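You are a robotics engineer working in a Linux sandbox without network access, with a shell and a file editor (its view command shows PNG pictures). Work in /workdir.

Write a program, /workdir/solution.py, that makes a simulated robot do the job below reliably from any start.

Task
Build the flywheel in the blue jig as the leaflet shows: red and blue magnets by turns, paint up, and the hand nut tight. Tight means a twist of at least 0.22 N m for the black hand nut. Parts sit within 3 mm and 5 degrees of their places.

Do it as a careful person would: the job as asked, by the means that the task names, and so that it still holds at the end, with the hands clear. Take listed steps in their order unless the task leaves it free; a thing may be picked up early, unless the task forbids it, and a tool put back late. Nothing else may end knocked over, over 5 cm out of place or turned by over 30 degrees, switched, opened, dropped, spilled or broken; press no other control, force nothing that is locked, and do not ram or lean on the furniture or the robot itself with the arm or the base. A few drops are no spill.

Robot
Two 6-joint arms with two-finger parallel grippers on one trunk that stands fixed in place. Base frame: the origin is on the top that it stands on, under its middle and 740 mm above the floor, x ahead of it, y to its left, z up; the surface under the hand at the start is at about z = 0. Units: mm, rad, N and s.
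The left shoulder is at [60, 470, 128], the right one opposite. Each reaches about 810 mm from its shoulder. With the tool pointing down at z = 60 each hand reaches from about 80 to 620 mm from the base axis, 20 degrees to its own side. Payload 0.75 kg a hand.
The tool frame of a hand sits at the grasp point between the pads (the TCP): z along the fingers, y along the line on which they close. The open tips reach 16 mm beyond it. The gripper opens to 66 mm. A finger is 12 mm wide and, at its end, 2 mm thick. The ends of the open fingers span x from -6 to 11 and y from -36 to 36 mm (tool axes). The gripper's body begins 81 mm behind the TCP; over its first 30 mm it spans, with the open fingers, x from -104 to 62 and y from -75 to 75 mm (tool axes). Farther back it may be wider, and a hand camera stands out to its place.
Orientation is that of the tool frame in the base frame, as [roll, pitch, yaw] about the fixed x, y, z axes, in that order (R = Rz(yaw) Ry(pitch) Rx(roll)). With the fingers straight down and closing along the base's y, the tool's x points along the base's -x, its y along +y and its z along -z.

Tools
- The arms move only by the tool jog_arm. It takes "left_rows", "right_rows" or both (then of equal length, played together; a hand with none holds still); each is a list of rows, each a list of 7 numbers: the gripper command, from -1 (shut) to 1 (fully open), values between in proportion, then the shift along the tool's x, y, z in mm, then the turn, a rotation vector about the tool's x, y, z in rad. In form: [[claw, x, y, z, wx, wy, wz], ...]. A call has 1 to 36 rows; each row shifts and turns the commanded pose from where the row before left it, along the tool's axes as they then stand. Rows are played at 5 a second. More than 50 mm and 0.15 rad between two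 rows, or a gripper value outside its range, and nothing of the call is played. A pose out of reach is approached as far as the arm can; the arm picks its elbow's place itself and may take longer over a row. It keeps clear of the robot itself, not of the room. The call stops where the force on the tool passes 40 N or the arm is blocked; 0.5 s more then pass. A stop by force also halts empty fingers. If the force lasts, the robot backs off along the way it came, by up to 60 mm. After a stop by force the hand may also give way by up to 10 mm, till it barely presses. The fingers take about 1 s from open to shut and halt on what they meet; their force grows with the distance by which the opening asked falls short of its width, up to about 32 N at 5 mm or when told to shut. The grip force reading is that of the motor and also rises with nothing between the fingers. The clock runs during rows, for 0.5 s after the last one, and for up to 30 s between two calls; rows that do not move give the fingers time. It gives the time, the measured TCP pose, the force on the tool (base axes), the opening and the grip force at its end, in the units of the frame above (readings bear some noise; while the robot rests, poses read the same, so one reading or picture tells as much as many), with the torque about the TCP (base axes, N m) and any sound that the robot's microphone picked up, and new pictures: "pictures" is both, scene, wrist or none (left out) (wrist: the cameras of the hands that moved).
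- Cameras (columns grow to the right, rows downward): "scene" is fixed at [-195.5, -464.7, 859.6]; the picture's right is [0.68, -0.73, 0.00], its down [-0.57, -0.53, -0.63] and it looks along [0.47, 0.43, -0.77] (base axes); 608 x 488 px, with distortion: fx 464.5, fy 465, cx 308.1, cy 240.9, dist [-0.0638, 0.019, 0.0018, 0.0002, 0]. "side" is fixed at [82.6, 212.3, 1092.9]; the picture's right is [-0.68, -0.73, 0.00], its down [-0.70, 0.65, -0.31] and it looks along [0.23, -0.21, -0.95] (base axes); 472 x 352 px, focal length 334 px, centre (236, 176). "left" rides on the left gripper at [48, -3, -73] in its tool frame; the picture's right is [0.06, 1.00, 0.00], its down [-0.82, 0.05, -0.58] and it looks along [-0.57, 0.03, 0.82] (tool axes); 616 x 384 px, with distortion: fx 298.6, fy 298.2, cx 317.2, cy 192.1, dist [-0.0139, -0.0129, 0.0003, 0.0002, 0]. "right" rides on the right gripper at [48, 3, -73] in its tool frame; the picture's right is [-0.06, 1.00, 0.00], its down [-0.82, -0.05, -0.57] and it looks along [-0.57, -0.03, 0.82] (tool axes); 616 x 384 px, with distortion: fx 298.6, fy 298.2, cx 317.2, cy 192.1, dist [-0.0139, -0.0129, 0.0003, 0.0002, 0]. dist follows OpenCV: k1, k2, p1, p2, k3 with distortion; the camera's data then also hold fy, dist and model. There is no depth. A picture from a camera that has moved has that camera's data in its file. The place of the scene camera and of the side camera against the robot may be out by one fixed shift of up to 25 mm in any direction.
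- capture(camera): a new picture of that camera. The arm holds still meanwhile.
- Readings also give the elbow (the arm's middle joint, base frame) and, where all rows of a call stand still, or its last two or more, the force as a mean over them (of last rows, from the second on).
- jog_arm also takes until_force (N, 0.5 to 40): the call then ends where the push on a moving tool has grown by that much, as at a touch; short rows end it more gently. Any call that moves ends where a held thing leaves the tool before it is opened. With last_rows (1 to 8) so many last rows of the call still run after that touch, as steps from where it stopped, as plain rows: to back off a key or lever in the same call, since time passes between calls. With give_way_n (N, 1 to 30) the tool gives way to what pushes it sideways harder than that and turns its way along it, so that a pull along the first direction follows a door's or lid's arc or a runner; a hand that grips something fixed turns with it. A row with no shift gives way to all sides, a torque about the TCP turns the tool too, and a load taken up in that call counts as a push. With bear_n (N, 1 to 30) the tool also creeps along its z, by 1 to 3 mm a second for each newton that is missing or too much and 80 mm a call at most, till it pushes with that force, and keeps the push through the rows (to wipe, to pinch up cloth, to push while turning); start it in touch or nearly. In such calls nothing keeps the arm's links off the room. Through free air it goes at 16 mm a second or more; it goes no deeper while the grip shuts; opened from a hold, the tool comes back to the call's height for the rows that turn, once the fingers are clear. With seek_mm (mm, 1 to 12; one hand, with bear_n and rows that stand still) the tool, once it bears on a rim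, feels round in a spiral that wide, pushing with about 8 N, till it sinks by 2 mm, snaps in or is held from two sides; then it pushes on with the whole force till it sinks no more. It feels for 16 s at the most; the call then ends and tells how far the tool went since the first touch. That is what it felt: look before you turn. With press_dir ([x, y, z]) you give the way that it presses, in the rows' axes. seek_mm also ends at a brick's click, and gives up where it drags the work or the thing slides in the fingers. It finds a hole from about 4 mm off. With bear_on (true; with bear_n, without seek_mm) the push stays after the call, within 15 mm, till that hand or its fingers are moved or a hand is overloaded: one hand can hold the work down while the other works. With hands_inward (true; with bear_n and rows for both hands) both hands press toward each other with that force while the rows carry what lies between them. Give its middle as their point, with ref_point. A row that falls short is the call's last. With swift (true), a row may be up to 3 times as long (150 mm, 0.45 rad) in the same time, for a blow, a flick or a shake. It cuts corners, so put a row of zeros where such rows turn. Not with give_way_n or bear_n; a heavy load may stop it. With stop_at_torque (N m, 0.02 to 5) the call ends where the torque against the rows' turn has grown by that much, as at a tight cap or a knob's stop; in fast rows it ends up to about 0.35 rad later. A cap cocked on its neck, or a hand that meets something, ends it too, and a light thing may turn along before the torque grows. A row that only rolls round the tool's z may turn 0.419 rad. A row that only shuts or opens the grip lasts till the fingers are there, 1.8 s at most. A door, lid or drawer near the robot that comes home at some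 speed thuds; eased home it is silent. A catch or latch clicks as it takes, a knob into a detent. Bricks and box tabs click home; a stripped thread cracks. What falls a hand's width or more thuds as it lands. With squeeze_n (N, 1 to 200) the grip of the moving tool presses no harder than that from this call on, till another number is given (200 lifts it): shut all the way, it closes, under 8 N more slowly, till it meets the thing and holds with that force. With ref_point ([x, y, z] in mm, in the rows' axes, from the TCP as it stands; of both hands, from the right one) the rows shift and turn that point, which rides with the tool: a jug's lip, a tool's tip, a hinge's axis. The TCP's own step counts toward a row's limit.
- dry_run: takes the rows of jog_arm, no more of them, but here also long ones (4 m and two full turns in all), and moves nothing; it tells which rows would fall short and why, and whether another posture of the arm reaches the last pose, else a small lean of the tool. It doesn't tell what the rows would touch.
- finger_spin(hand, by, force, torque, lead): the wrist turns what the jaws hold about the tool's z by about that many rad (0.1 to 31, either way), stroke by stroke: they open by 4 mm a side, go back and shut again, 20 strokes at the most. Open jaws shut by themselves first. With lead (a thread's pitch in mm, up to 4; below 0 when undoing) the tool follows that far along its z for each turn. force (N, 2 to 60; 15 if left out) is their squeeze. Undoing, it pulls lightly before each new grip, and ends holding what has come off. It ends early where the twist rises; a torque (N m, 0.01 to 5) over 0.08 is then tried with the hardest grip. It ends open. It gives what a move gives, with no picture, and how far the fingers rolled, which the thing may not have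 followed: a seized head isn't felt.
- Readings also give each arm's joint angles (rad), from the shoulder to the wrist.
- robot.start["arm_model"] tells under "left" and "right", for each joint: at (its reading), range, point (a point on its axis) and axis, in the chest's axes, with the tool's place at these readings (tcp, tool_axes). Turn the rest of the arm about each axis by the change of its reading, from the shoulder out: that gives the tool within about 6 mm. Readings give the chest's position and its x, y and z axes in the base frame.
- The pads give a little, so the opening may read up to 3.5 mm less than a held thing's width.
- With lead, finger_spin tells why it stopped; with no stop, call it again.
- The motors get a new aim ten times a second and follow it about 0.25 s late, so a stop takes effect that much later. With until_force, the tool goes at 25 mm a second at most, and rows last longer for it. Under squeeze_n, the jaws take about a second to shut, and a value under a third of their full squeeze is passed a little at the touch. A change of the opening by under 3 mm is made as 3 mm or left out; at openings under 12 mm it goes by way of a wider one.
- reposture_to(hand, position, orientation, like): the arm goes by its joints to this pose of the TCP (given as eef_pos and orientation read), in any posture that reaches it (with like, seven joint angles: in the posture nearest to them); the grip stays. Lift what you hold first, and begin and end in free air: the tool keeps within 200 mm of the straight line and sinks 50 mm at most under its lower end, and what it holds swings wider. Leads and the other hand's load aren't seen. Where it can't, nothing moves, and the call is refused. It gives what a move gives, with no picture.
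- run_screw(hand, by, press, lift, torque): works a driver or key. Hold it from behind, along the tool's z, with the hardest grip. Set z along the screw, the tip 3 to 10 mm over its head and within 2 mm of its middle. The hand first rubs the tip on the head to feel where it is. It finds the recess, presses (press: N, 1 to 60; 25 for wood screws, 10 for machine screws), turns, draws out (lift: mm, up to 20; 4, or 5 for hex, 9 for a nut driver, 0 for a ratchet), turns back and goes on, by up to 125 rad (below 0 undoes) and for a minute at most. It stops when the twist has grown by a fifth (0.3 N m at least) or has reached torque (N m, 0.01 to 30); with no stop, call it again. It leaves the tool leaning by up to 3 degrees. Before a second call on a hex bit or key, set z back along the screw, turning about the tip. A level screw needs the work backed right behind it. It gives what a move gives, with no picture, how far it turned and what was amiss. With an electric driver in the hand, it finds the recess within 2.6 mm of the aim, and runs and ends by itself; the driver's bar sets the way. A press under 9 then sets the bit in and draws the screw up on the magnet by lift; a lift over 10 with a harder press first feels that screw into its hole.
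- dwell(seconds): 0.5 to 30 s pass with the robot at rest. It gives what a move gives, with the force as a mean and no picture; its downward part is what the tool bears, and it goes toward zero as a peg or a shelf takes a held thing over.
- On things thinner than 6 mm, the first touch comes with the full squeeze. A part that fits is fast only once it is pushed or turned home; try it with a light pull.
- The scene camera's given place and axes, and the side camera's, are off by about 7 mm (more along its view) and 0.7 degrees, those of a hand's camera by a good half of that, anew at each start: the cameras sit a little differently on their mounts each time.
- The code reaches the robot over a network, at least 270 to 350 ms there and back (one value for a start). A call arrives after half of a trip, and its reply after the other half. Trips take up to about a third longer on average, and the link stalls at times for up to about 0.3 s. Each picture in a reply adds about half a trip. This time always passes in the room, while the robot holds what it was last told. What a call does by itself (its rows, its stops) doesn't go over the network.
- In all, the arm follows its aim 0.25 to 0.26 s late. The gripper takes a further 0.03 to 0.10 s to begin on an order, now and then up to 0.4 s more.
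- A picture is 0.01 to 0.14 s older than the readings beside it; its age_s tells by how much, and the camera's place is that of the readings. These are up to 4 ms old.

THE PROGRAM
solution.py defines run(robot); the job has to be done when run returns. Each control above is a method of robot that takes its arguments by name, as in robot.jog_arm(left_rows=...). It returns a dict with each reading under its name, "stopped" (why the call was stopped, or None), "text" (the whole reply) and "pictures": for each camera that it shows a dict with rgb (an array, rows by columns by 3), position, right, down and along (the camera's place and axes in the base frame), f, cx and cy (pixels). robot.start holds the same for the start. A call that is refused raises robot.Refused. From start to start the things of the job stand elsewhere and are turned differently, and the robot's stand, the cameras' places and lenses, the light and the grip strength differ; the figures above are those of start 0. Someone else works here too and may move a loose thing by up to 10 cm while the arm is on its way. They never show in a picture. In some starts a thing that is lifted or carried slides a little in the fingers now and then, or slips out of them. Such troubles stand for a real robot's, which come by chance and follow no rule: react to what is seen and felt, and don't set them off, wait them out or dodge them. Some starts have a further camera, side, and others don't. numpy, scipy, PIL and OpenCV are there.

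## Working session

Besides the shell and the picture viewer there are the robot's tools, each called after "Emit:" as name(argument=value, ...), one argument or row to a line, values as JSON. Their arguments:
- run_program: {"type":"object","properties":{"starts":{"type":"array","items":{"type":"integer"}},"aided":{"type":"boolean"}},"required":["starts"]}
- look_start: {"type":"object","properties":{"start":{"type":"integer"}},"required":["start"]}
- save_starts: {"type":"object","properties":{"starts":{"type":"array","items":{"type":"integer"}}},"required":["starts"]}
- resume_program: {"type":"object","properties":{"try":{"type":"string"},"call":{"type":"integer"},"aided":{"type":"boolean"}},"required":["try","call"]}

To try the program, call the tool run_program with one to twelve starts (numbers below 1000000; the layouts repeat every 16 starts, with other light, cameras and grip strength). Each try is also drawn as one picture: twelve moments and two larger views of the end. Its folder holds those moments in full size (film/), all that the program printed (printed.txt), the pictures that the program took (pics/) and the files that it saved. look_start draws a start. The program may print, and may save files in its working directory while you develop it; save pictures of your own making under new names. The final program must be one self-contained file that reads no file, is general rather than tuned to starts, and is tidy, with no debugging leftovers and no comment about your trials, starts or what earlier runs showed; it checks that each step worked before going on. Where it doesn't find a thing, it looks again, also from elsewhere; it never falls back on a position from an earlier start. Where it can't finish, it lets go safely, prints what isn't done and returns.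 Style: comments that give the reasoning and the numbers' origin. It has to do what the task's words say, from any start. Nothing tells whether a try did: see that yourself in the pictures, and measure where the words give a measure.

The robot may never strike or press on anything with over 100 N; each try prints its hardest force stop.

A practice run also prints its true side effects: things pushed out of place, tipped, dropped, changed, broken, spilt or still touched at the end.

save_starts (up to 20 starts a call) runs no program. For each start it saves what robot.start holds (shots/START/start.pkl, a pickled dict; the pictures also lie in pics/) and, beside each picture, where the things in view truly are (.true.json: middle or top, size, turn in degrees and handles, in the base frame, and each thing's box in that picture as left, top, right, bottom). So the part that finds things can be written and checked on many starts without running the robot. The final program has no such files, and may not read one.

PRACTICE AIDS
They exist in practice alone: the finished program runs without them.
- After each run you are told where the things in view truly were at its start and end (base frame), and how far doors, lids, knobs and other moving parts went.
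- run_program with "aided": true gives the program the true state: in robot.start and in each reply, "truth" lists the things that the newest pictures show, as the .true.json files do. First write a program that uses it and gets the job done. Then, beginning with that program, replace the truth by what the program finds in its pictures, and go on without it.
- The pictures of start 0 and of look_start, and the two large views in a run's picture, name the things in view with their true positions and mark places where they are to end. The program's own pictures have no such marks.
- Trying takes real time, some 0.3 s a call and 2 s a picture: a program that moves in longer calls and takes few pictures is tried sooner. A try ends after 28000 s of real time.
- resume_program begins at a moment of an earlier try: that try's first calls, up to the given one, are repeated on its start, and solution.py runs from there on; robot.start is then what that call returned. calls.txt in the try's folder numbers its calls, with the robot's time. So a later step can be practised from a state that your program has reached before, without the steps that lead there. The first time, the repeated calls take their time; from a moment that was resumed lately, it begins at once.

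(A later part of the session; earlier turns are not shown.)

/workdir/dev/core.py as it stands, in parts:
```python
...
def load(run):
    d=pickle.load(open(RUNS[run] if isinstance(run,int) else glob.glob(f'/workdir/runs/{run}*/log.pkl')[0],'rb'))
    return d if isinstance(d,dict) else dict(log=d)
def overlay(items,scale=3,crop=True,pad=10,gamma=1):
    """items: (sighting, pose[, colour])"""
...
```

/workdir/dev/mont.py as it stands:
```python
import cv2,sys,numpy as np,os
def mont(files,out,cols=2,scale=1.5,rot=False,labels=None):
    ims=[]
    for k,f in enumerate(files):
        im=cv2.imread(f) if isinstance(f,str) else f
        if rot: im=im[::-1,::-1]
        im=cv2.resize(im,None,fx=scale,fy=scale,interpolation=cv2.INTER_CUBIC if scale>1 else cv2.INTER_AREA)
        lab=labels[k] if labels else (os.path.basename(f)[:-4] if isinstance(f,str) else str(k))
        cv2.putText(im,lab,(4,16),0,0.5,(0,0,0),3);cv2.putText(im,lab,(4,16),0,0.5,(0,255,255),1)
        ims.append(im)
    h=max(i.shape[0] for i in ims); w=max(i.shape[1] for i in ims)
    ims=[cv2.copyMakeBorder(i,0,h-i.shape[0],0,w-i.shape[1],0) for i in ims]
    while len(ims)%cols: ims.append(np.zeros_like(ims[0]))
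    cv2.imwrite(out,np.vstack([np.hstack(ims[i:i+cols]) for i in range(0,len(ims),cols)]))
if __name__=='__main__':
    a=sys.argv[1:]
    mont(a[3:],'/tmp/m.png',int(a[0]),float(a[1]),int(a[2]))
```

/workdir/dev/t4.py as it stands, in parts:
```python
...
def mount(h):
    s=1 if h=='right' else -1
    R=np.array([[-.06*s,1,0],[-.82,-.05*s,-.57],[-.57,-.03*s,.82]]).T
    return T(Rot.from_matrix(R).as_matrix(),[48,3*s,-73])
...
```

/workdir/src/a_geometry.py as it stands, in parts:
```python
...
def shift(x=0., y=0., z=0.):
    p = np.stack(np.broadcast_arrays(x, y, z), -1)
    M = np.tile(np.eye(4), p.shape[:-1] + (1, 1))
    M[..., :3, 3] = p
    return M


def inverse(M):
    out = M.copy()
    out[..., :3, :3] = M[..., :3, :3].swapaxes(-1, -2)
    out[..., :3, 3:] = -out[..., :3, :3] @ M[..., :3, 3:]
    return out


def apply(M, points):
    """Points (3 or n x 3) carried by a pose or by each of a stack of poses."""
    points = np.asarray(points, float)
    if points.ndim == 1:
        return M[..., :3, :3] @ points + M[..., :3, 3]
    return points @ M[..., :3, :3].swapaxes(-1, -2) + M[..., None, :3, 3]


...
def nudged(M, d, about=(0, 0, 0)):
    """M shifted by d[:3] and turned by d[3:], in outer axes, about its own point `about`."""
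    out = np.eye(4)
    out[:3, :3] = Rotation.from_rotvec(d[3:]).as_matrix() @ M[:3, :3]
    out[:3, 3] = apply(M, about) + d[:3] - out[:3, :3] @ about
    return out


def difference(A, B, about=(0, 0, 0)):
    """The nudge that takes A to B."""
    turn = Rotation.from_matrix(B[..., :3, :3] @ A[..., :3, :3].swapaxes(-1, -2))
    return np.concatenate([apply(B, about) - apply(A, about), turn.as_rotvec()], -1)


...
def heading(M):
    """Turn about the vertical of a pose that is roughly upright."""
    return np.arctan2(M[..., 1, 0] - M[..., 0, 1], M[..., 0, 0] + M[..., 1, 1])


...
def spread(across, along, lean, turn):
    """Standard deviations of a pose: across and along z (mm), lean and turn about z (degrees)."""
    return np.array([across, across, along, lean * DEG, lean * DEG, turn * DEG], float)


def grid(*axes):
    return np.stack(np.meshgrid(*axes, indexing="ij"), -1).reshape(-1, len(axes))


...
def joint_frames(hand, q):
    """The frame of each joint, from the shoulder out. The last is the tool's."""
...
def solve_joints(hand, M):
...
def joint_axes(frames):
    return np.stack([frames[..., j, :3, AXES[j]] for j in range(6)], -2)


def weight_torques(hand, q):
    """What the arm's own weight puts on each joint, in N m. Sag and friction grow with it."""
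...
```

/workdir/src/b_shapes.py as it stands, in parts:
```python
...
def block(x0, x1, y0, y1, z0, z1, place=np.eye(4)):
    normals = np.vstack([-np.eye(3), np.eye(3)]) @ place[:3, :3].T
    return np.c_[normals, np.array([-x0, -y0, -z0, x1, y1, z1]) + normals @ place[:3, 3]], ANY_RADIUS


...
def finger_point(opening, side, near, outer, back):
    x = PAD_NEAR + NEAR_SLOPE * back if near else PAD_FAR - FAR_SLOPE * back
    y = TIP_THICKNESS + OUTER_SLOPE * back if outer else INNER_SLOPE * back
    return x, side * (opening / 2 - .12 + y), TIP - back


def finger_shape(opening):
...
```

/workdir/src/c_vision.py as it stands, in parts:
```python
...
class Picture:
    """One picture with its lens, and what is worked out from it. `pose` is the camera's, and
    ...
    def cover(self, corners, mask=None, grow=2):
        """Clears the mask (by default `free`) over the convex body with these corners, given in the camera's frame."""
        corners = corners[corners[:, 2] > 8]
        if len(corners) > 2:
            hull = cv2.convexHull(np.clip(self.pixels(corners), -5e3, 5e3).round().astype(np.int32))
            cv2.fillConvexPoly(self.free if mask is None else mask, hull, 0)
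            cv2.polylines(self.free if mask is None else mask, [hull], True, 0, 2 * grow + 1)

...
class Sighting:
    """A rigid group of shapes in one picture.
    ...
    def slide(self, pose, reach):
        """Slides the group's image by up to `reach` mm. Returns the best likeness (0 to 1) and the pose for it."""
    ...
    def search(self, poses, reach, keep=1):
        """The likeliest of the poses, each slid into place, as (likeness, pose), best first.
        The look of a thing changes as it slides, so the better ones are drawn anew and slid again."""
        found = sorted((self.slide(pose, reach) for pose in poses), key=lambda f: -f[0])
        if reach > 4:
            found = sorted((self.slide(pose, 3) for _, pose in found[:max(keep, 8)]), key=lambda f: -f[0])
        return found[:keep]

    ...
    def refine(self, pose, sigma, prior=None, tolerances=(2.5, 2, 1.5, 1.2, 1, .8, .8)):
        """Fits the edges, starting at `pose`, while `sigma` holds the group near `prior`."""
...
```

View /tmp/m.png

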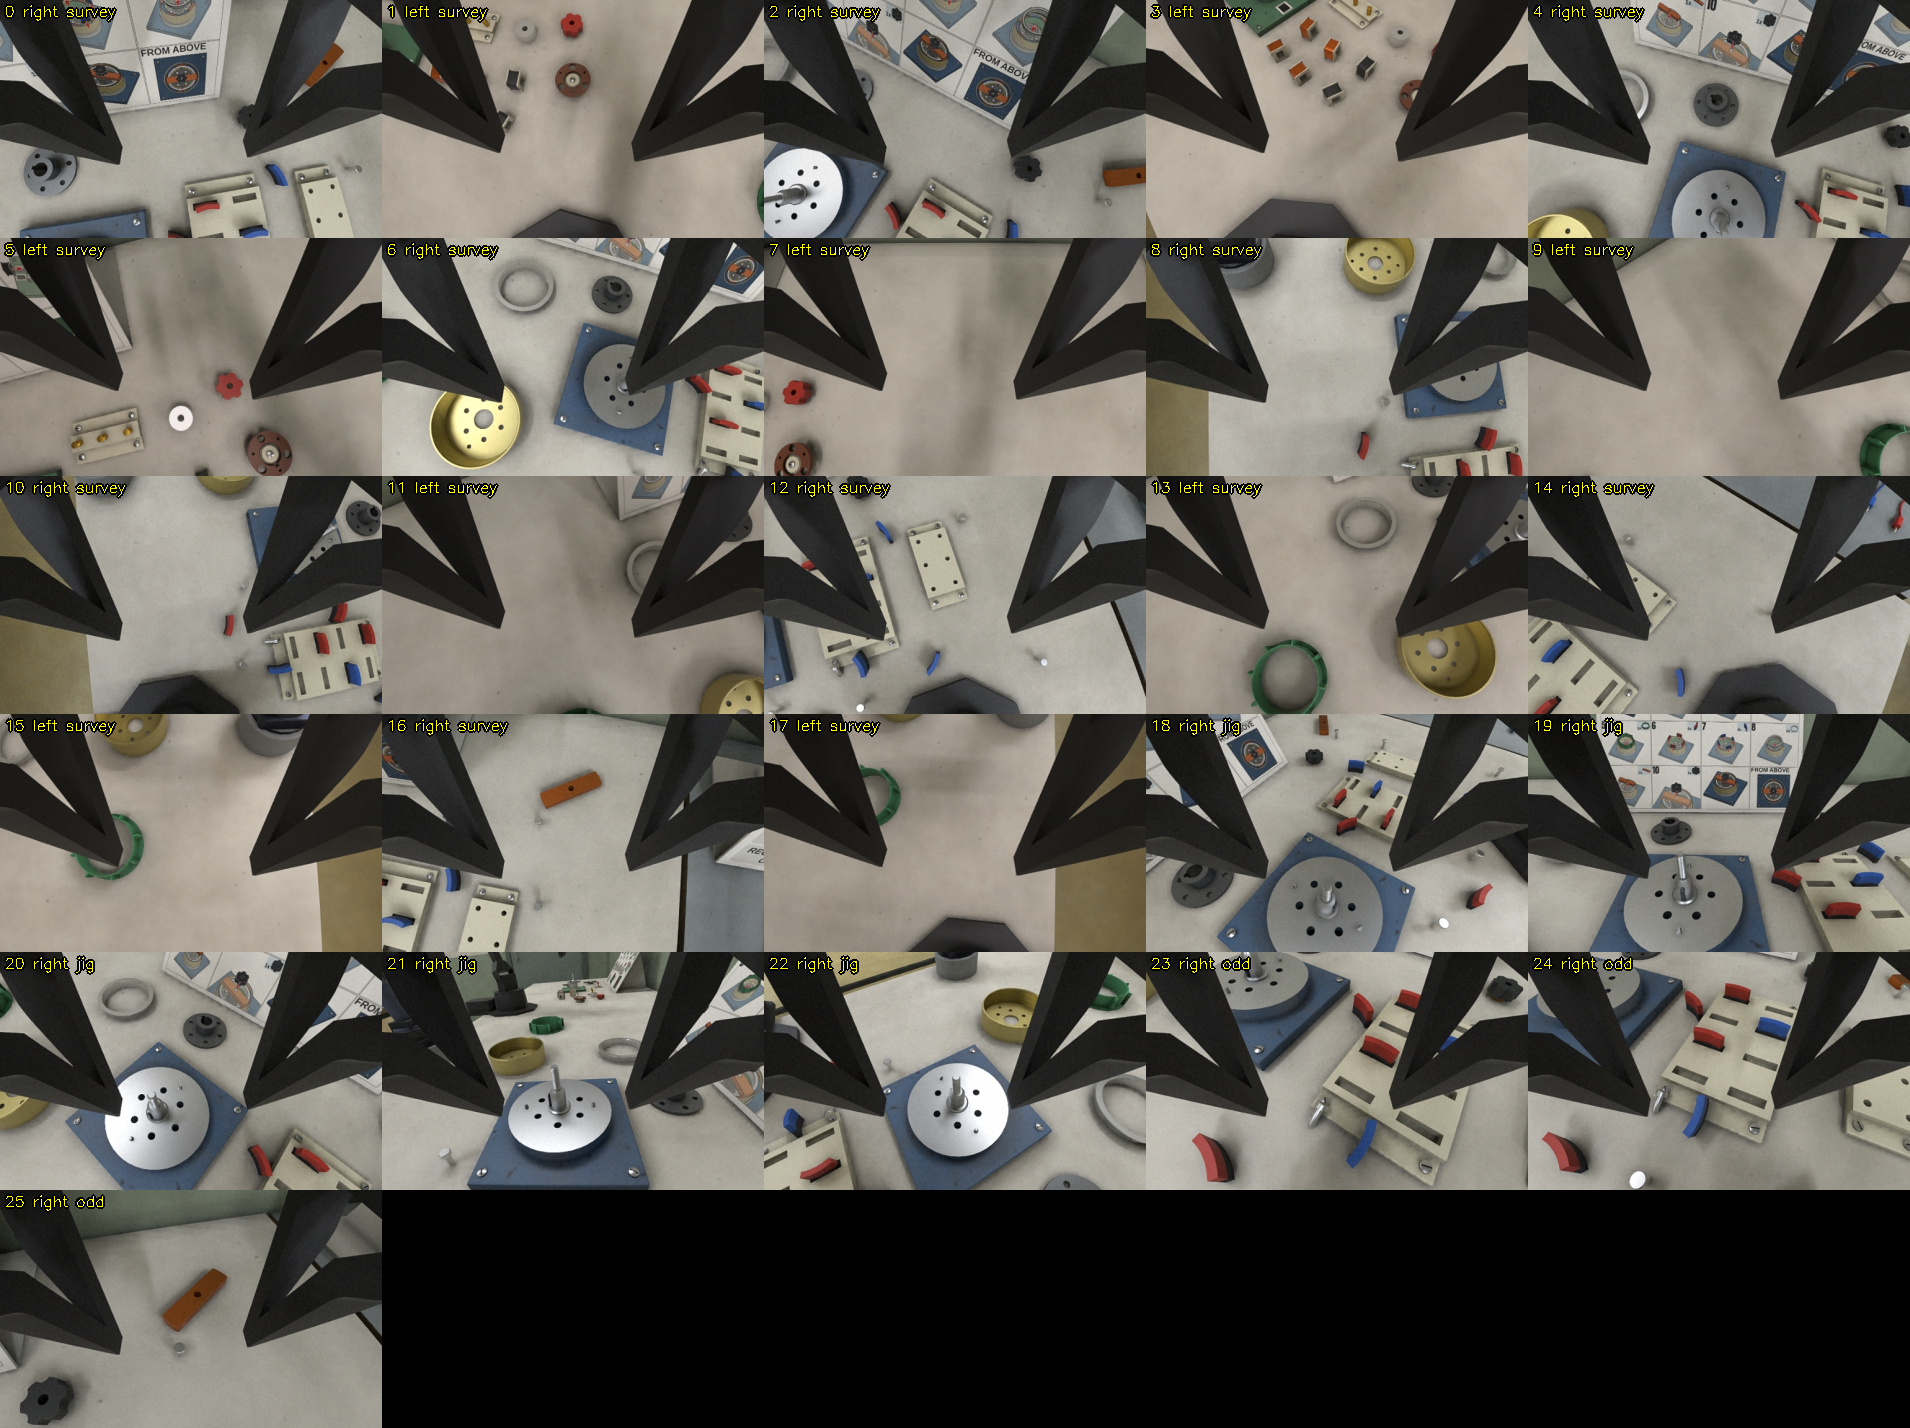

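```bash
cd /workdir/dev; cat >> core.py <<'E'
def reading(r,hand):
    M=np.eye(4);M[:3,:3]=Rotation.from_euler('xyz',r[hand+'_orientation']).as_matrix();M[:3,3]=r[hand+'_eef_pos'];return M
E
cat > a.py <<'E'
from core import *
ims=[];lab=[]
for s in range(16):
    d=load(s)
    for hand in ('right','left'):
        out=[]
        for r in [x for x in d['log'] if x['hand']==hand][:9]:
            p=Picture(r['pictures'][hand]);mount=inverse(reading(r,hand))@p.pose
            w=r[hand+'_grip_width']
            sg=Sighting(p,mount,finger_shape(w),held=True)
            sc,pose=sg.slide(np.eye(4),10)
            f=sg.refine(pose,spread(4,4,.6,.6),np.eye(4),tolerances=(6,5,4,3,2.5,2,1.5,1.2,1,.8,.8))
            m=inverse(f.pose)@mount
            out.append(np.r_[difference(mount,m)*[1,1,1,57.3,57.3,57.3],f.support,sc,w])
        out=np.array(out);print(s,hand,np.median(out,0),out.std(0)[:6],mount[:3,3])
        if s<4: ims.append(overlay([(sg,f.pose)],2,False));lab.append(f'{s} {hand}')
mont(ims,'/tmp/m.png',3,.5,labels=lab)
E
python3 a.py
```

```text
0 right [-3.21  0.35  3.29  0.09 -0.43  0.14  0.98  0.58 65.9 ] [0.52 0.32 0.2  0.04 0.03 0.04] [ 47.64   3.77 -73.17]
0 left [ 1.68  0.49  4.92  0.11 -0.65 -0.43  0.67  0.48 65.9 ] [1.62 3.3  4.68 0.31 0.1  1.22] [ 47.74  -2.7  -72.3 ]
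1 right [-4.48 -6.44  2.6  -0.24 -0.42  0.33  0.95  0.44 66.  ] [0.29 0.35 0.24 0.02 0.04 0.03] [ 47.22   2.39 -73.24]
1 left [ 3.63  2.49 -1.17  0.15 -0.06  1.21  0.73  0.48 66.  ] [0.67 4.73 1.21 0.31 0.06 1.6 ] [ 46.53  -2.65 -71.68]
2 right [-1.25 -0.29 -2.68 -0.02 -0.31 -0.06  0.96  0.75 66.  ] [0.54 0.25 0.29 0.03 0.06 0.05] [ 47.55   2.15 -73.3 ]
2 left [-2.37  0.33  1.87 -0.14  0.14 -0.36  0.99  0.61 66.  ] [0.35 0.18 0.22 0.02 0.05 0.05] [ 46.76  -3.1  -72.87]
3 right [ 0.53  0.72 -0.35 -0.16 -0.06 -0.15  0.95  0.88 65.9 ] [0.4  0.3  0.16 0.07 0.06 0.06] [ 48.12   3.69 -73.  ]
3 left [-0.66 -2.11 -3.03 -0.42 -0.14  0.19  0.93  0.67 65.9 ] [0.32 0.26 0.13 0.06 0.07 0.05] [ 48.12  -2.88 -72.36]
4 right [ 2.74 -0.26  3.33 -0.16  0.25  0.72  0.66  0.48 66.1 ] [0.52 4.55 0.9  0.29 0.1  1.63] [ 47.12   2.32 -73.44]
4 left [ 0.25  2.29  4.7  -0.14 -0.22 -0.21  0.97  0.62 66.1 ] [0.3  0.27 0.26 0.04 0.03 0.03] [ 46.92  -2.89 -72.91]
5 right [-1.33  0.8   3.3   0.24  0.27 -0.52  0.98  0.61 66.  ] [0.34 0.37 0.16 0.06 0.04 0.05] [ 48.55   3.08 -72.89]
5 left [ 1.47 -2.24 -3.48  0.05 -0.06 -0.1   0.97  0.58 66.  ] [0.25 0.31 0.2  0.04 0.01 0.03] [ 47.89  -2.92 -72.65]
6 right [ 0.07 -0.2   2.91 -0.11  0.01  0.24  0.96  0.65 66.  ] [0.33 0.24 0.31 0.07 0.09 0.06] [ 47.47   2.06 -73.45]
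6 left [-2.74  7.88  1.14 -0.4  -0.27  0.04  0.99  0.57 66.  ] [0.19 0.21 0.15 0.06 0.06 0.04] [ 47.3   -2.82 -72.84]
7 right [-1.96 -2.94  1.5   0.52 -0.44 -0.12  0.94  0.63 65.9 ] [0.42 0.24 0.18 0.04 0.05 0.06] [ 48.03   2.43 -73.2 ]
7 left [-5.85 -3.37 -0.54 -0.12 -0.2   0.22  0.97  0.47 65.9 ] [0.35 0.26 0.18 0.06 0.05 0.03] [ 46.94  -3.2  -72.82]
8 right [ 1.2  -4.35  3.01  0.06 -0.3  -1.61  0.65  0.51 66.  ] [0.51 1.27 0.57 0.29 0.17 0.57] [ 48.28   2.   -73.37]
8 left [-7.88  4.78 -1.13  0.45 -0.47 -0.27  0.97  0.45 66.  ] [0.66 0.71 0.06 0.17 0.16 0.67] [ 48.62  -3.42 -71.77]
9 right [-2.57  2.26 -1.32  0.03 -0.12 -0.08  0.97  0.85 65.9 ] [0.3  0.49 0.17 0.04 0.05 0.05] [ 48.63   3.04 -72.84]
9 left [-0.59 -1.93 -2.73 -0.65 -0.2  -0.3   0.98  0.74 65.9 ] [0.21 0.38 0.19 0.04 0.04 0.04] [ 48.04  -3.33 -72.45]
10 right [ 3.05 -3.02 -3.24  0.12 -0.34  0.45  0.97  0.54 65.9 ] [0.31 0.33 0.16 0.04 0.04 0.03] [ 47.27   2.51 -73.36]
10 left [ 2.73  1.26 -2.2  -0.23 -0.13 -0.2   0.98  0.59 65.9 ] [0.24 0.18 0.25 0.05 0.02 0.03] [ 47.12  -2.84 -73.2 ]
11 right [ 2.6   1.23 -6.22  0.37 -0.45 -0.07  0.96  0.58 66.  ] [0.47 0.3  0.29 0.05 0.03 0.05] [ 47.57   3.52 -73.35]
11 left [ 3.3  -0.64  1.42 -0.68  0.16 -1.69  0.7   0.53 66.  ] [0.25 0.29 0.2  0.13 0.13 0.1 ] [ 47.72  -2.87 -72.29]
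12 right [ 3.54  2.33  2.46  0.15 -0.22  0.24  0.64  0.51 65.9 ] [0.44 4.99 0.72 0.37 0.13 1.76] [ 48.56   2.74 -73.03]
12 left [-1.36 -1.36  0.36 -0.13 -0.39 -0.29  0.98  0.89 65.9 ] [0.24 0.31 0.2  0.08 0.06 0.03] [ 47.9   -3.01 -72.48]
13 right [-2.07 -1.88  3.92 -0.05 -0.14 -0.27  0.97  0.61 65.9 ] [0.98 1.29 2.77 0.09 0.15 0.35] [ 48.4    2.19 -73.1 ]
13 left [ 6.06 -2.91 -2.4  -0.8  -0.2  -1.76  0.67  0.36 65.9 ] [0.4  4.22 0.6  0.25 0.06 1.25] [ 44.54  -3.14 -68.74]
14 right [ 2.   -3.28  3.36  0.23 -0.33  0.58  0.95  0.65 66.  ] [0.52 0.33 0.23 0.04 0.03 0.05] [ 47.42   3.53 -73.07]
14 left [ 4.29  0.93 -0.98 -0.59  0.06 -0.15  0.99  0.54 66.  ] [0.32 0.16 0.14 0.04 0.04 0.04] [ 47.87  -2.3  -72.68]
15 right [-1.06  2.11  1.89 -0.   -0.21 -1.01  0.68  0.52 66.  ] [1.18 2.29 3.96 0.07 0.04 0.63] [ 48.32   2.41 -72.63]
15 left [ 5.03  1.41 -4.32 -0.23 -0.26 -0.76  0.98  0.51 66.  ] [0.27 0.47 0.12 0.06 0.05 0.05] [ 47.61  -3.58 -72.51]
```

View /tmp/m.png

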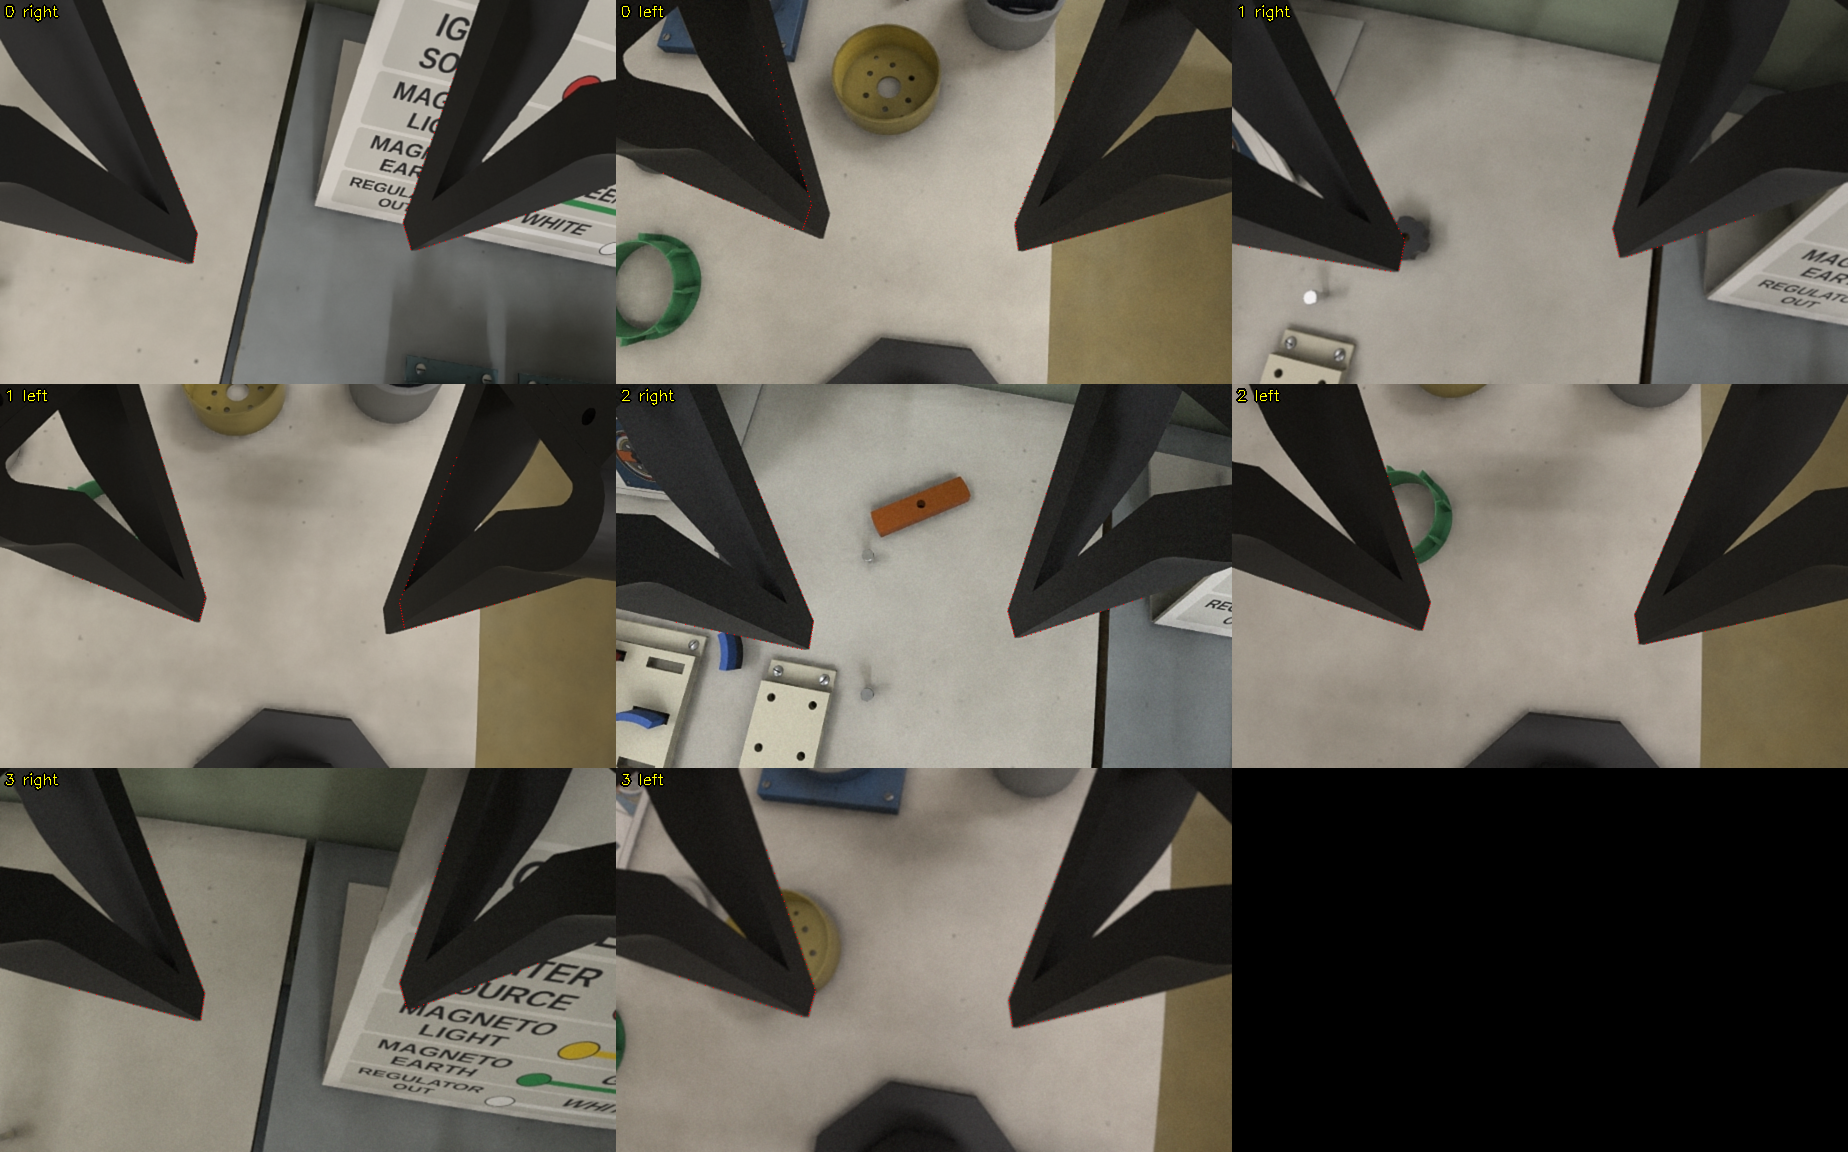

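```bash
cd /workdir; cat > src/d_calibration.py <<'E'


# ------------------------------------------------------------- calibration

class Calibration:
    """The arms' true geometry and the places of the fixed things, from all fits so far.

    Each arm has an offset in every joint, a sag in the three that bear weight, a nudge of its
    camera and a shift of its base. Each fixed thing has x, y and a turn."""

    OFFSETS, SAGS, CAMERA, BASE, SIZE = slice(0, 6), slice(6, 9), slice(9, 15), slice(15, 18), 18
    SAGGING = [1, 2, 4]
    # What is known beforehand: the errors that the robot's description gives, and the usual sag per N m.
    MEAN = np.r_[np.zeros(6), 0, 0, 0, np.zeros(9)]
    SPREAD = np.r_[np.full(6, .04), .006, .012, .02, np.full(3, 4), np.full(3, .4 * DEG), 3, 3, 3]
    # What the model leaves unexplained in the place of a camera.
    LEFTOVER = spread(.5, .5, .15, .15)

    def __init__(self, mounts):
        self.nominal = mounts
        self.first = {hand: i * self.SIZE for i, hand in enumerate(mounts)}
        self.values, self.spreads = np.tile(self.MEAN, 2), np.tile(self.SPREAD, 2)
        self.means = self.values.copy()
        self.covariance = np.diag(self.spreads ** 2)
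        self.records = []

    def arm(self, hand):
        return self.values[self.first[hand]:][:self.SIZE]

    def mount(self, hand):
        return nudged(self.nominal[hand], self.arm(hand)[self.CAMERA])

    def errors(self, hand, q):
        """True less read joint angles."""
        errors = np.zeros(q.shape) + self.arm(hand)[self.OFFSETS]
        errors[..., self.SAGGING] += self.arm(hand)[self.SAGS] * weight_torques(hand, q)[..., self.SAGGING]
        return errors

    def frames(self, hand, q):
        return shift(*self.arm(hand)[self.BASE]) @ joint_frames(hand, q + self.errors(hand, q))

    def tool(self, hand, q):
        """Where the tool truly is when the joints read q."""
        return self.frames(hand, q)[..., 5, :, :]

    def joints(self, hand, tool):
        """What the joints read when the tool truly is there."""
        q = solve_joints(hand, shift(*-self.arm(hand)[self.BASE]) @ tool)
        return q - self.errors(hand, q - self.errors(hand, q))

    def add_place(self, name, pose):
        self.first[name] = len(self.values)
        guess = [pose[0, 3], pose[1, 3], heading(pose)]
        self.values, self.means = np.r_[self.values, guess], np.r_[self.means, guess]
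        self.spreads = np.r_[self.spreads, 50, 50, .3]
        self.solve()

    def place(self, name):
        x, y, turn = self.values[self.first[name]:][:3]
        return shift(x, y) @ rot(2, turn)

    def add_fingers(self, hand, sighting, fit):
        """The fingers show where the camera sits on the tool. Their model is good to about 0.2 mm."""
        self.record(hand, None, sighting, fit, np.eye(4), np.diag(spread(.2, .2, .3, .3) ** 2))

    def add(self, hand, q, sighting, fit, truth):
        """`truth` is the name of a fixed thing, or the pose of a loose one of which only
        the height and the lean are known."""
        lever = np.eye(6)
        lever[:3, 3:] = np.cross(apply(fit.pose, sighting.middle) - sighting.eye, np.eye(3))
        noise = lever @ np.diag(self.LEFTOVER ** 2) @ lever.T
        if not isinstance(truth, str):
            noise += np.diag(spread(100, .2, .1, 60) ** 2)
        self.record(hand, q, sighting, fit, truth, noise)

    def record(self, hand, q, sighting, fit, truth, noise):
        softened = np.linalg.inv(np.eye(6) + fit.information @ noise)
        information = softened @ fit.information
        aim = np.linalg.solve(information + 1e-6 * np.eye(6), softened @ fit.pull)
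        self.records.append((hand, q, sighting.to_camera @ fit.pose, sighting.middle, truth, information, aim))

    def effects(self, hand, q, point):
        """The camera's pose, and how each of the arm's values moves something seen at `point`
        (in the camera's frame). With q None, all is in the tool's frame."""
        J, frames = np.zeros((self.SIZE, 6)), None if q is None else self.frames(hand, q)
        tool = np.eye(4) if q is None else frames[5]
        camera = tool @ self.mount(hand)
        point, axes = apply(camera, point), tool[:3, :3].T
        J[self.CAMERA] = np.block([[axes, np.zeros((3, 3))], [np.cross(axes, point - camera[:3, 3]), axes]])
        if q is not None:
            axes = joint_axes(frames)
            J[self.OFFSETS] = np.c_[np.cross(axes, point - frames[:, :3, 3]), axes]
            J[self.SAGS] = J[self.SAGGING] * weight_torques(hand, q)[self.SAGGING, None]
            J[self.BASE, :3] = np.eye(3)
        return camera, J.T

    def solve(self, rounds=1):
        """Gauss-Newton steps in which records that disagree with the rest count for less."""
        for i in range(rounds):
            H = np.diag(self.spreads ** -2.)
            g = H @ (self.means - self.values)
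            for hand, q, seen, middle, truth, information, aim in self.records:
                J = np.zeros((6, len(self.values)))
                camera, effects = self.effects(hand, q, apply(seen, middle))
                J[:, self.first[hand]:][:, :self.SIZE] = effects
                if isinstance(truth, str):
                    J[[0, 1, 5], self.first[truth] + np.arange(3)] = -1
                    truth = self.place(truth)
                miss = difference(camera @ seen, truth, middle) - aim
                doubt = J @ self.covariance @ J.T if len(self.covariance) == len(H) else np.eye(6) * 1e3
                surprise = miss @ np.linalg.solve(np.eye(6) + information @ doubt, information @ miss)
                weighted = J.T @ information / (1 + surprise / 20)
                H += weighted @ J
                g += weighted @ miss
            self.covariance = np.linalg.inv(H)
            self.values = self.values + self.covariance @ g

    def doubt(self, hand, q, point):
        """Standard deviations of the pose of something seen at `point` in the camera's frame."""
        J, i = self.effects(hand, q, point)[1], self.first[hand]
        return np.sqrt(np.diag(J @ self.covariance[i:i + self.SIZE, i:i + self.SIZE] @ J.T))
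E
cat >> src/b_shapes.py <<'E'


def finger_corners(opening, side):
    """Corners of a convex body round all that the camera sees of one finger."""
    blade = [finger_point(opening, side, near, outer, back) for near in (0, 1) for outer in (0, 1) for back in (0, 66)]
    return np.vstack([blade, grid([-40, 27.5], side * (opening / 2 + np.array([8, 60])), [-55, -36])])
E
cd dev; cat > a.py <<'E'
from core import *
def fit_fingers(p,mount,w):
    sg=Sighting(p,mount,finger_shape(w),held=True)
    found=sg.search([shift(*mount[:3,2]*k) for k in range(-12,13,2)],14,3)
    fits=[sg.refine(pose,spread(4,4,.5,.5),np.eye(4),tolerances=(4,3,2.5,2,1.5,1.2,1,.8,.8)) for _,pose in found]
    return sg,max(fits,key=lambda f:f.support)
if __name__=='__main__':
  ims=[];lab=[]
  for s in range(16):
    d=load(s)
    for hand in ('right','left'):
        out=[];t=time.time()
        mount=inverse(reading(d['start'],hand))@Picture(d['start']['pictures'][hand]).pose
        for r in [d['start']]+[x for x in d['log'] if x['hand']==hand][:3]:
            p=Picture(r['pictures'][hand]);w=r[hand+'_grip_width']
            sg,f=fit_fingers(p,mount,w)
            m=inverse(f.pose)@mount
            out.append(np.r_[difference(mount,m)*[1,1,1,57.3,57.3,57.3],f.support])
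        out=np.array(out);print(s,hand,np.median(out,0),out.std(0)[:6],out[:,6].min().round(2),round(time.time()-t,2))
        if s in(0,1,8,13):
            for side in(-1,1): p.cover(apply(inverse(m),finger_corners(w,side)))
            im=p.rgb[...,::-1].copy();im[p.free==0,2]+=70
            ims.append(im[::-1,::-1]);lab.append(f'{s} {hand}')
  d=load('005')
  for i in (31,33,35):
    r=d['log'][i];hand='right';p=Picture(r['pictures'][hand]);w=r[hand+'_grip_width'];mount=inverse(reading(r,hand))@p.pose
    sg,f=fit_fingers(p,mount,w);m=inverse(f.pose)@mount;print(w,m[:3,3],f.support)
    for side in(-1,1): p.cover(apply(inverse(m),finger_corners(w,side)))
    im=p.rgb[...,::-1].copy();im[p.free==0,2]+=70
    ims.append(im[::-1,::-1]);lab.append(f'{w}')
  mont(ims,'/tmp/m.png',4,.7,labels=lab)
E
python3 a.py
```

```text
0 right [-3.49  0.56  3.19  0.13 -0.49  0.15  0.97] [0.01 0.04 0.01 0.02 0.   0.01] 0.95 0.48
0 left [ 5.32  1.75 -5.09  0.2  -0.53 -0.42  0.97] [0.01 0.01 0.02 0.   0.   0.01] 0.95 0.44
1 right [-4.07 -6.63  2.42 -0.18 -0.45  0.29  0.95] [0.01 0.04 0.02 0.03 0.01 0.01] 0.92 0.42
1 left [  6.59  -2.4  -10.68  -0.17  -0.07  -0.35   0.99] [0.02 0.02 0.01 0.01 0.01 0.  ] 0.98 0.37
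2 right [-0.9   0.19 -2.77  0.01 -0.3   0.02  0.95] [0.03 0.07 0.03 0.03 0.02 0.02] 0.86 0.37
2 left [-2.82  0.9   1.71 -0.1   0.09 -0.34  0.98] [0.01 0.05 0.03 0.02 0.02 0.02] 0.97 0.38
3 right [ 0.42  0.85  0.03 -0.04 -0.09 -0.16  0.95] [0.02 0.05 0.03 0.02 0.02 0.01] 0.93 0.38
3 left [-0.51 -2.2  -2.84 -0.37 -0.09  0.13  0.95] [0.05 0.05 0.03 0.02 0.03 0.02] 0.89 0.39
4 right [ 6.73  0.67 -7.05 -0.15  0.44 -0.04  0.94] [0.01 0.03 0.02 0.01 0.01 0.01] 0.92 0.41
4 left [ 0.    2.59  4.49 -0.09 -0.26 -0.2   0.98] [0.02 0.04 0.02 0.02 0.02 0.02] 0.97 0.39
5 right [-1.52  0.86  3.57  0.25  0.19 -0.53  0.97] [0.02 0.05 0.04 0.02 0.02 0.02] 0.95 0.39
5 left [ 1.32 -2.53 -3.41 -0.05 -0.   -0.09  0.97] [0.01 0.03 0.01 0.01 0.01 0.01] 0.94 0.36
6 right [ 0.27 -0.69  2.59 -0.13 -0.03  0.17  0.96] [0.03 0.03 0.03 0.02 0.03 0.01] 0.9 0.37
6 left [-2.72  7.8   1.05 -0.36 -0.25  0.02  0.98] [0.01 0.04 0.01 0.02 0.01 0.02] 0.97 0.38
7 right [-1.97 -2.8   1.49  0.56 -0.42 -0.12  0.94] [0.01 0.02 0.02 0.01 0.02 0.01] 0.9 0.38
7 left [-6.35 -3.32 -0.61 -0.07 -0.16  0.21  0.98] [0.01 0.02 0.02 0.01 0.01 0.  ] 0.91 0.35
8 right [ 5.16  0.99 -6.7   0.35 -0.29  0.04  0.92] [0.02 0.04 0.02 0.02 0.02 0.01] 0.89 0.37
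8 left [-8.27  4.61 -1.31  0.51 -0.45 -0.28  0.98] [0.03 0.02 0.01 0.01 0.02 0.01] 0.96 0.39
9 right [-2.5   2.84 -1.22 -0.02 -0.1  -0.16  0.96] [0.02 0.06 0.03 0.02 0.02 0.02] 0.96 0.4
9 left [-0.79 -1.91 -2.6  -0.6  -0.21 -0.27  0.98] [0.01 0.03 0.03 0.01 0.01 0.01] 0.95 0.4
10 right [ 3.5  -3.12 -3.35  0.12 -0.3   0.45  0.97] [0.01 0.03 0.02 0.02 0.01 0.01] 0.95 0.41
10 left [ 2.45  1.57 -2.3  -0.24 -0.09 -0.21  0.97] [0.02 0.06 0.01 0.03 0.02 0.02] 0.96 0.41
11 right [ 2.42  0.73 -6.56  0.43 -0.47 -0.01  0.93] [0.03 0.04 0.02 0.01 0.02 0.02] 0.89 0.38
11 left [ 6.99  4.39 -8.51 -0.43  0.24  0.03  0.99] [0.02 0.1  0.03 0.03 0.01 0.04] 0.91 0.38
12 right [ 7.04  0.51 -7.29  0.4  -0.09  0.25  0.95] [0.07 0.18 0.02 0.07 0.03 0.06] 0.91 0.36
12 left [-1.46 -1.34  0.28 -0.15 -0.39 -0.29  0.98] [0.01 0.02 0.02 0.01 0.01 0.01] 0.97 0.38
13 right [-2.   -2.    4.09 -0.06 -0.09 -0.24  0.97] [0.03 0.05 0.02 0.02 0.03 0.03] 0.97 0.38
13 left [  9.48   1.91 -12.93  -0.57  -0.13  -0.06   0.99] [0.01 0.05 0.04 0.02 0.01 0.02] 0.93 0.38
14 right [ 1.46 -3.95  3.34  0.16 -0.36  0.58  0.93] [0.03 0.09 0.03 0.04 0.03 0.03] 0.87 0.39
14 left [ 4.37  1.26 -1.2  -0.59  0.09 -0.09  0.99] [0.02 0.05 0.   0.02 0.02 0.02] 0.99 0.39
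15 right [ 1.22  6.55 -6.27 -0.   -0.16  0.27  0.95] [0.02 0.05 0.03 0.02 0.01 0.02] 0.89 0.4
15 left [ 4.5   1.31 -4.32 -0.31 -0.25 -0.76  0.97] [0.01 0.04 0.01 0.01 0.   0.01] 0.95 0.36
49.9 [ 44.39   3.95 -69.87] 0.9469544276896841
16.0 [ 44.1    4.05 -69.41] 0.9441315690208001
0.0 [ 45.09   4.55 -69.22] 0.5579961182584949
```

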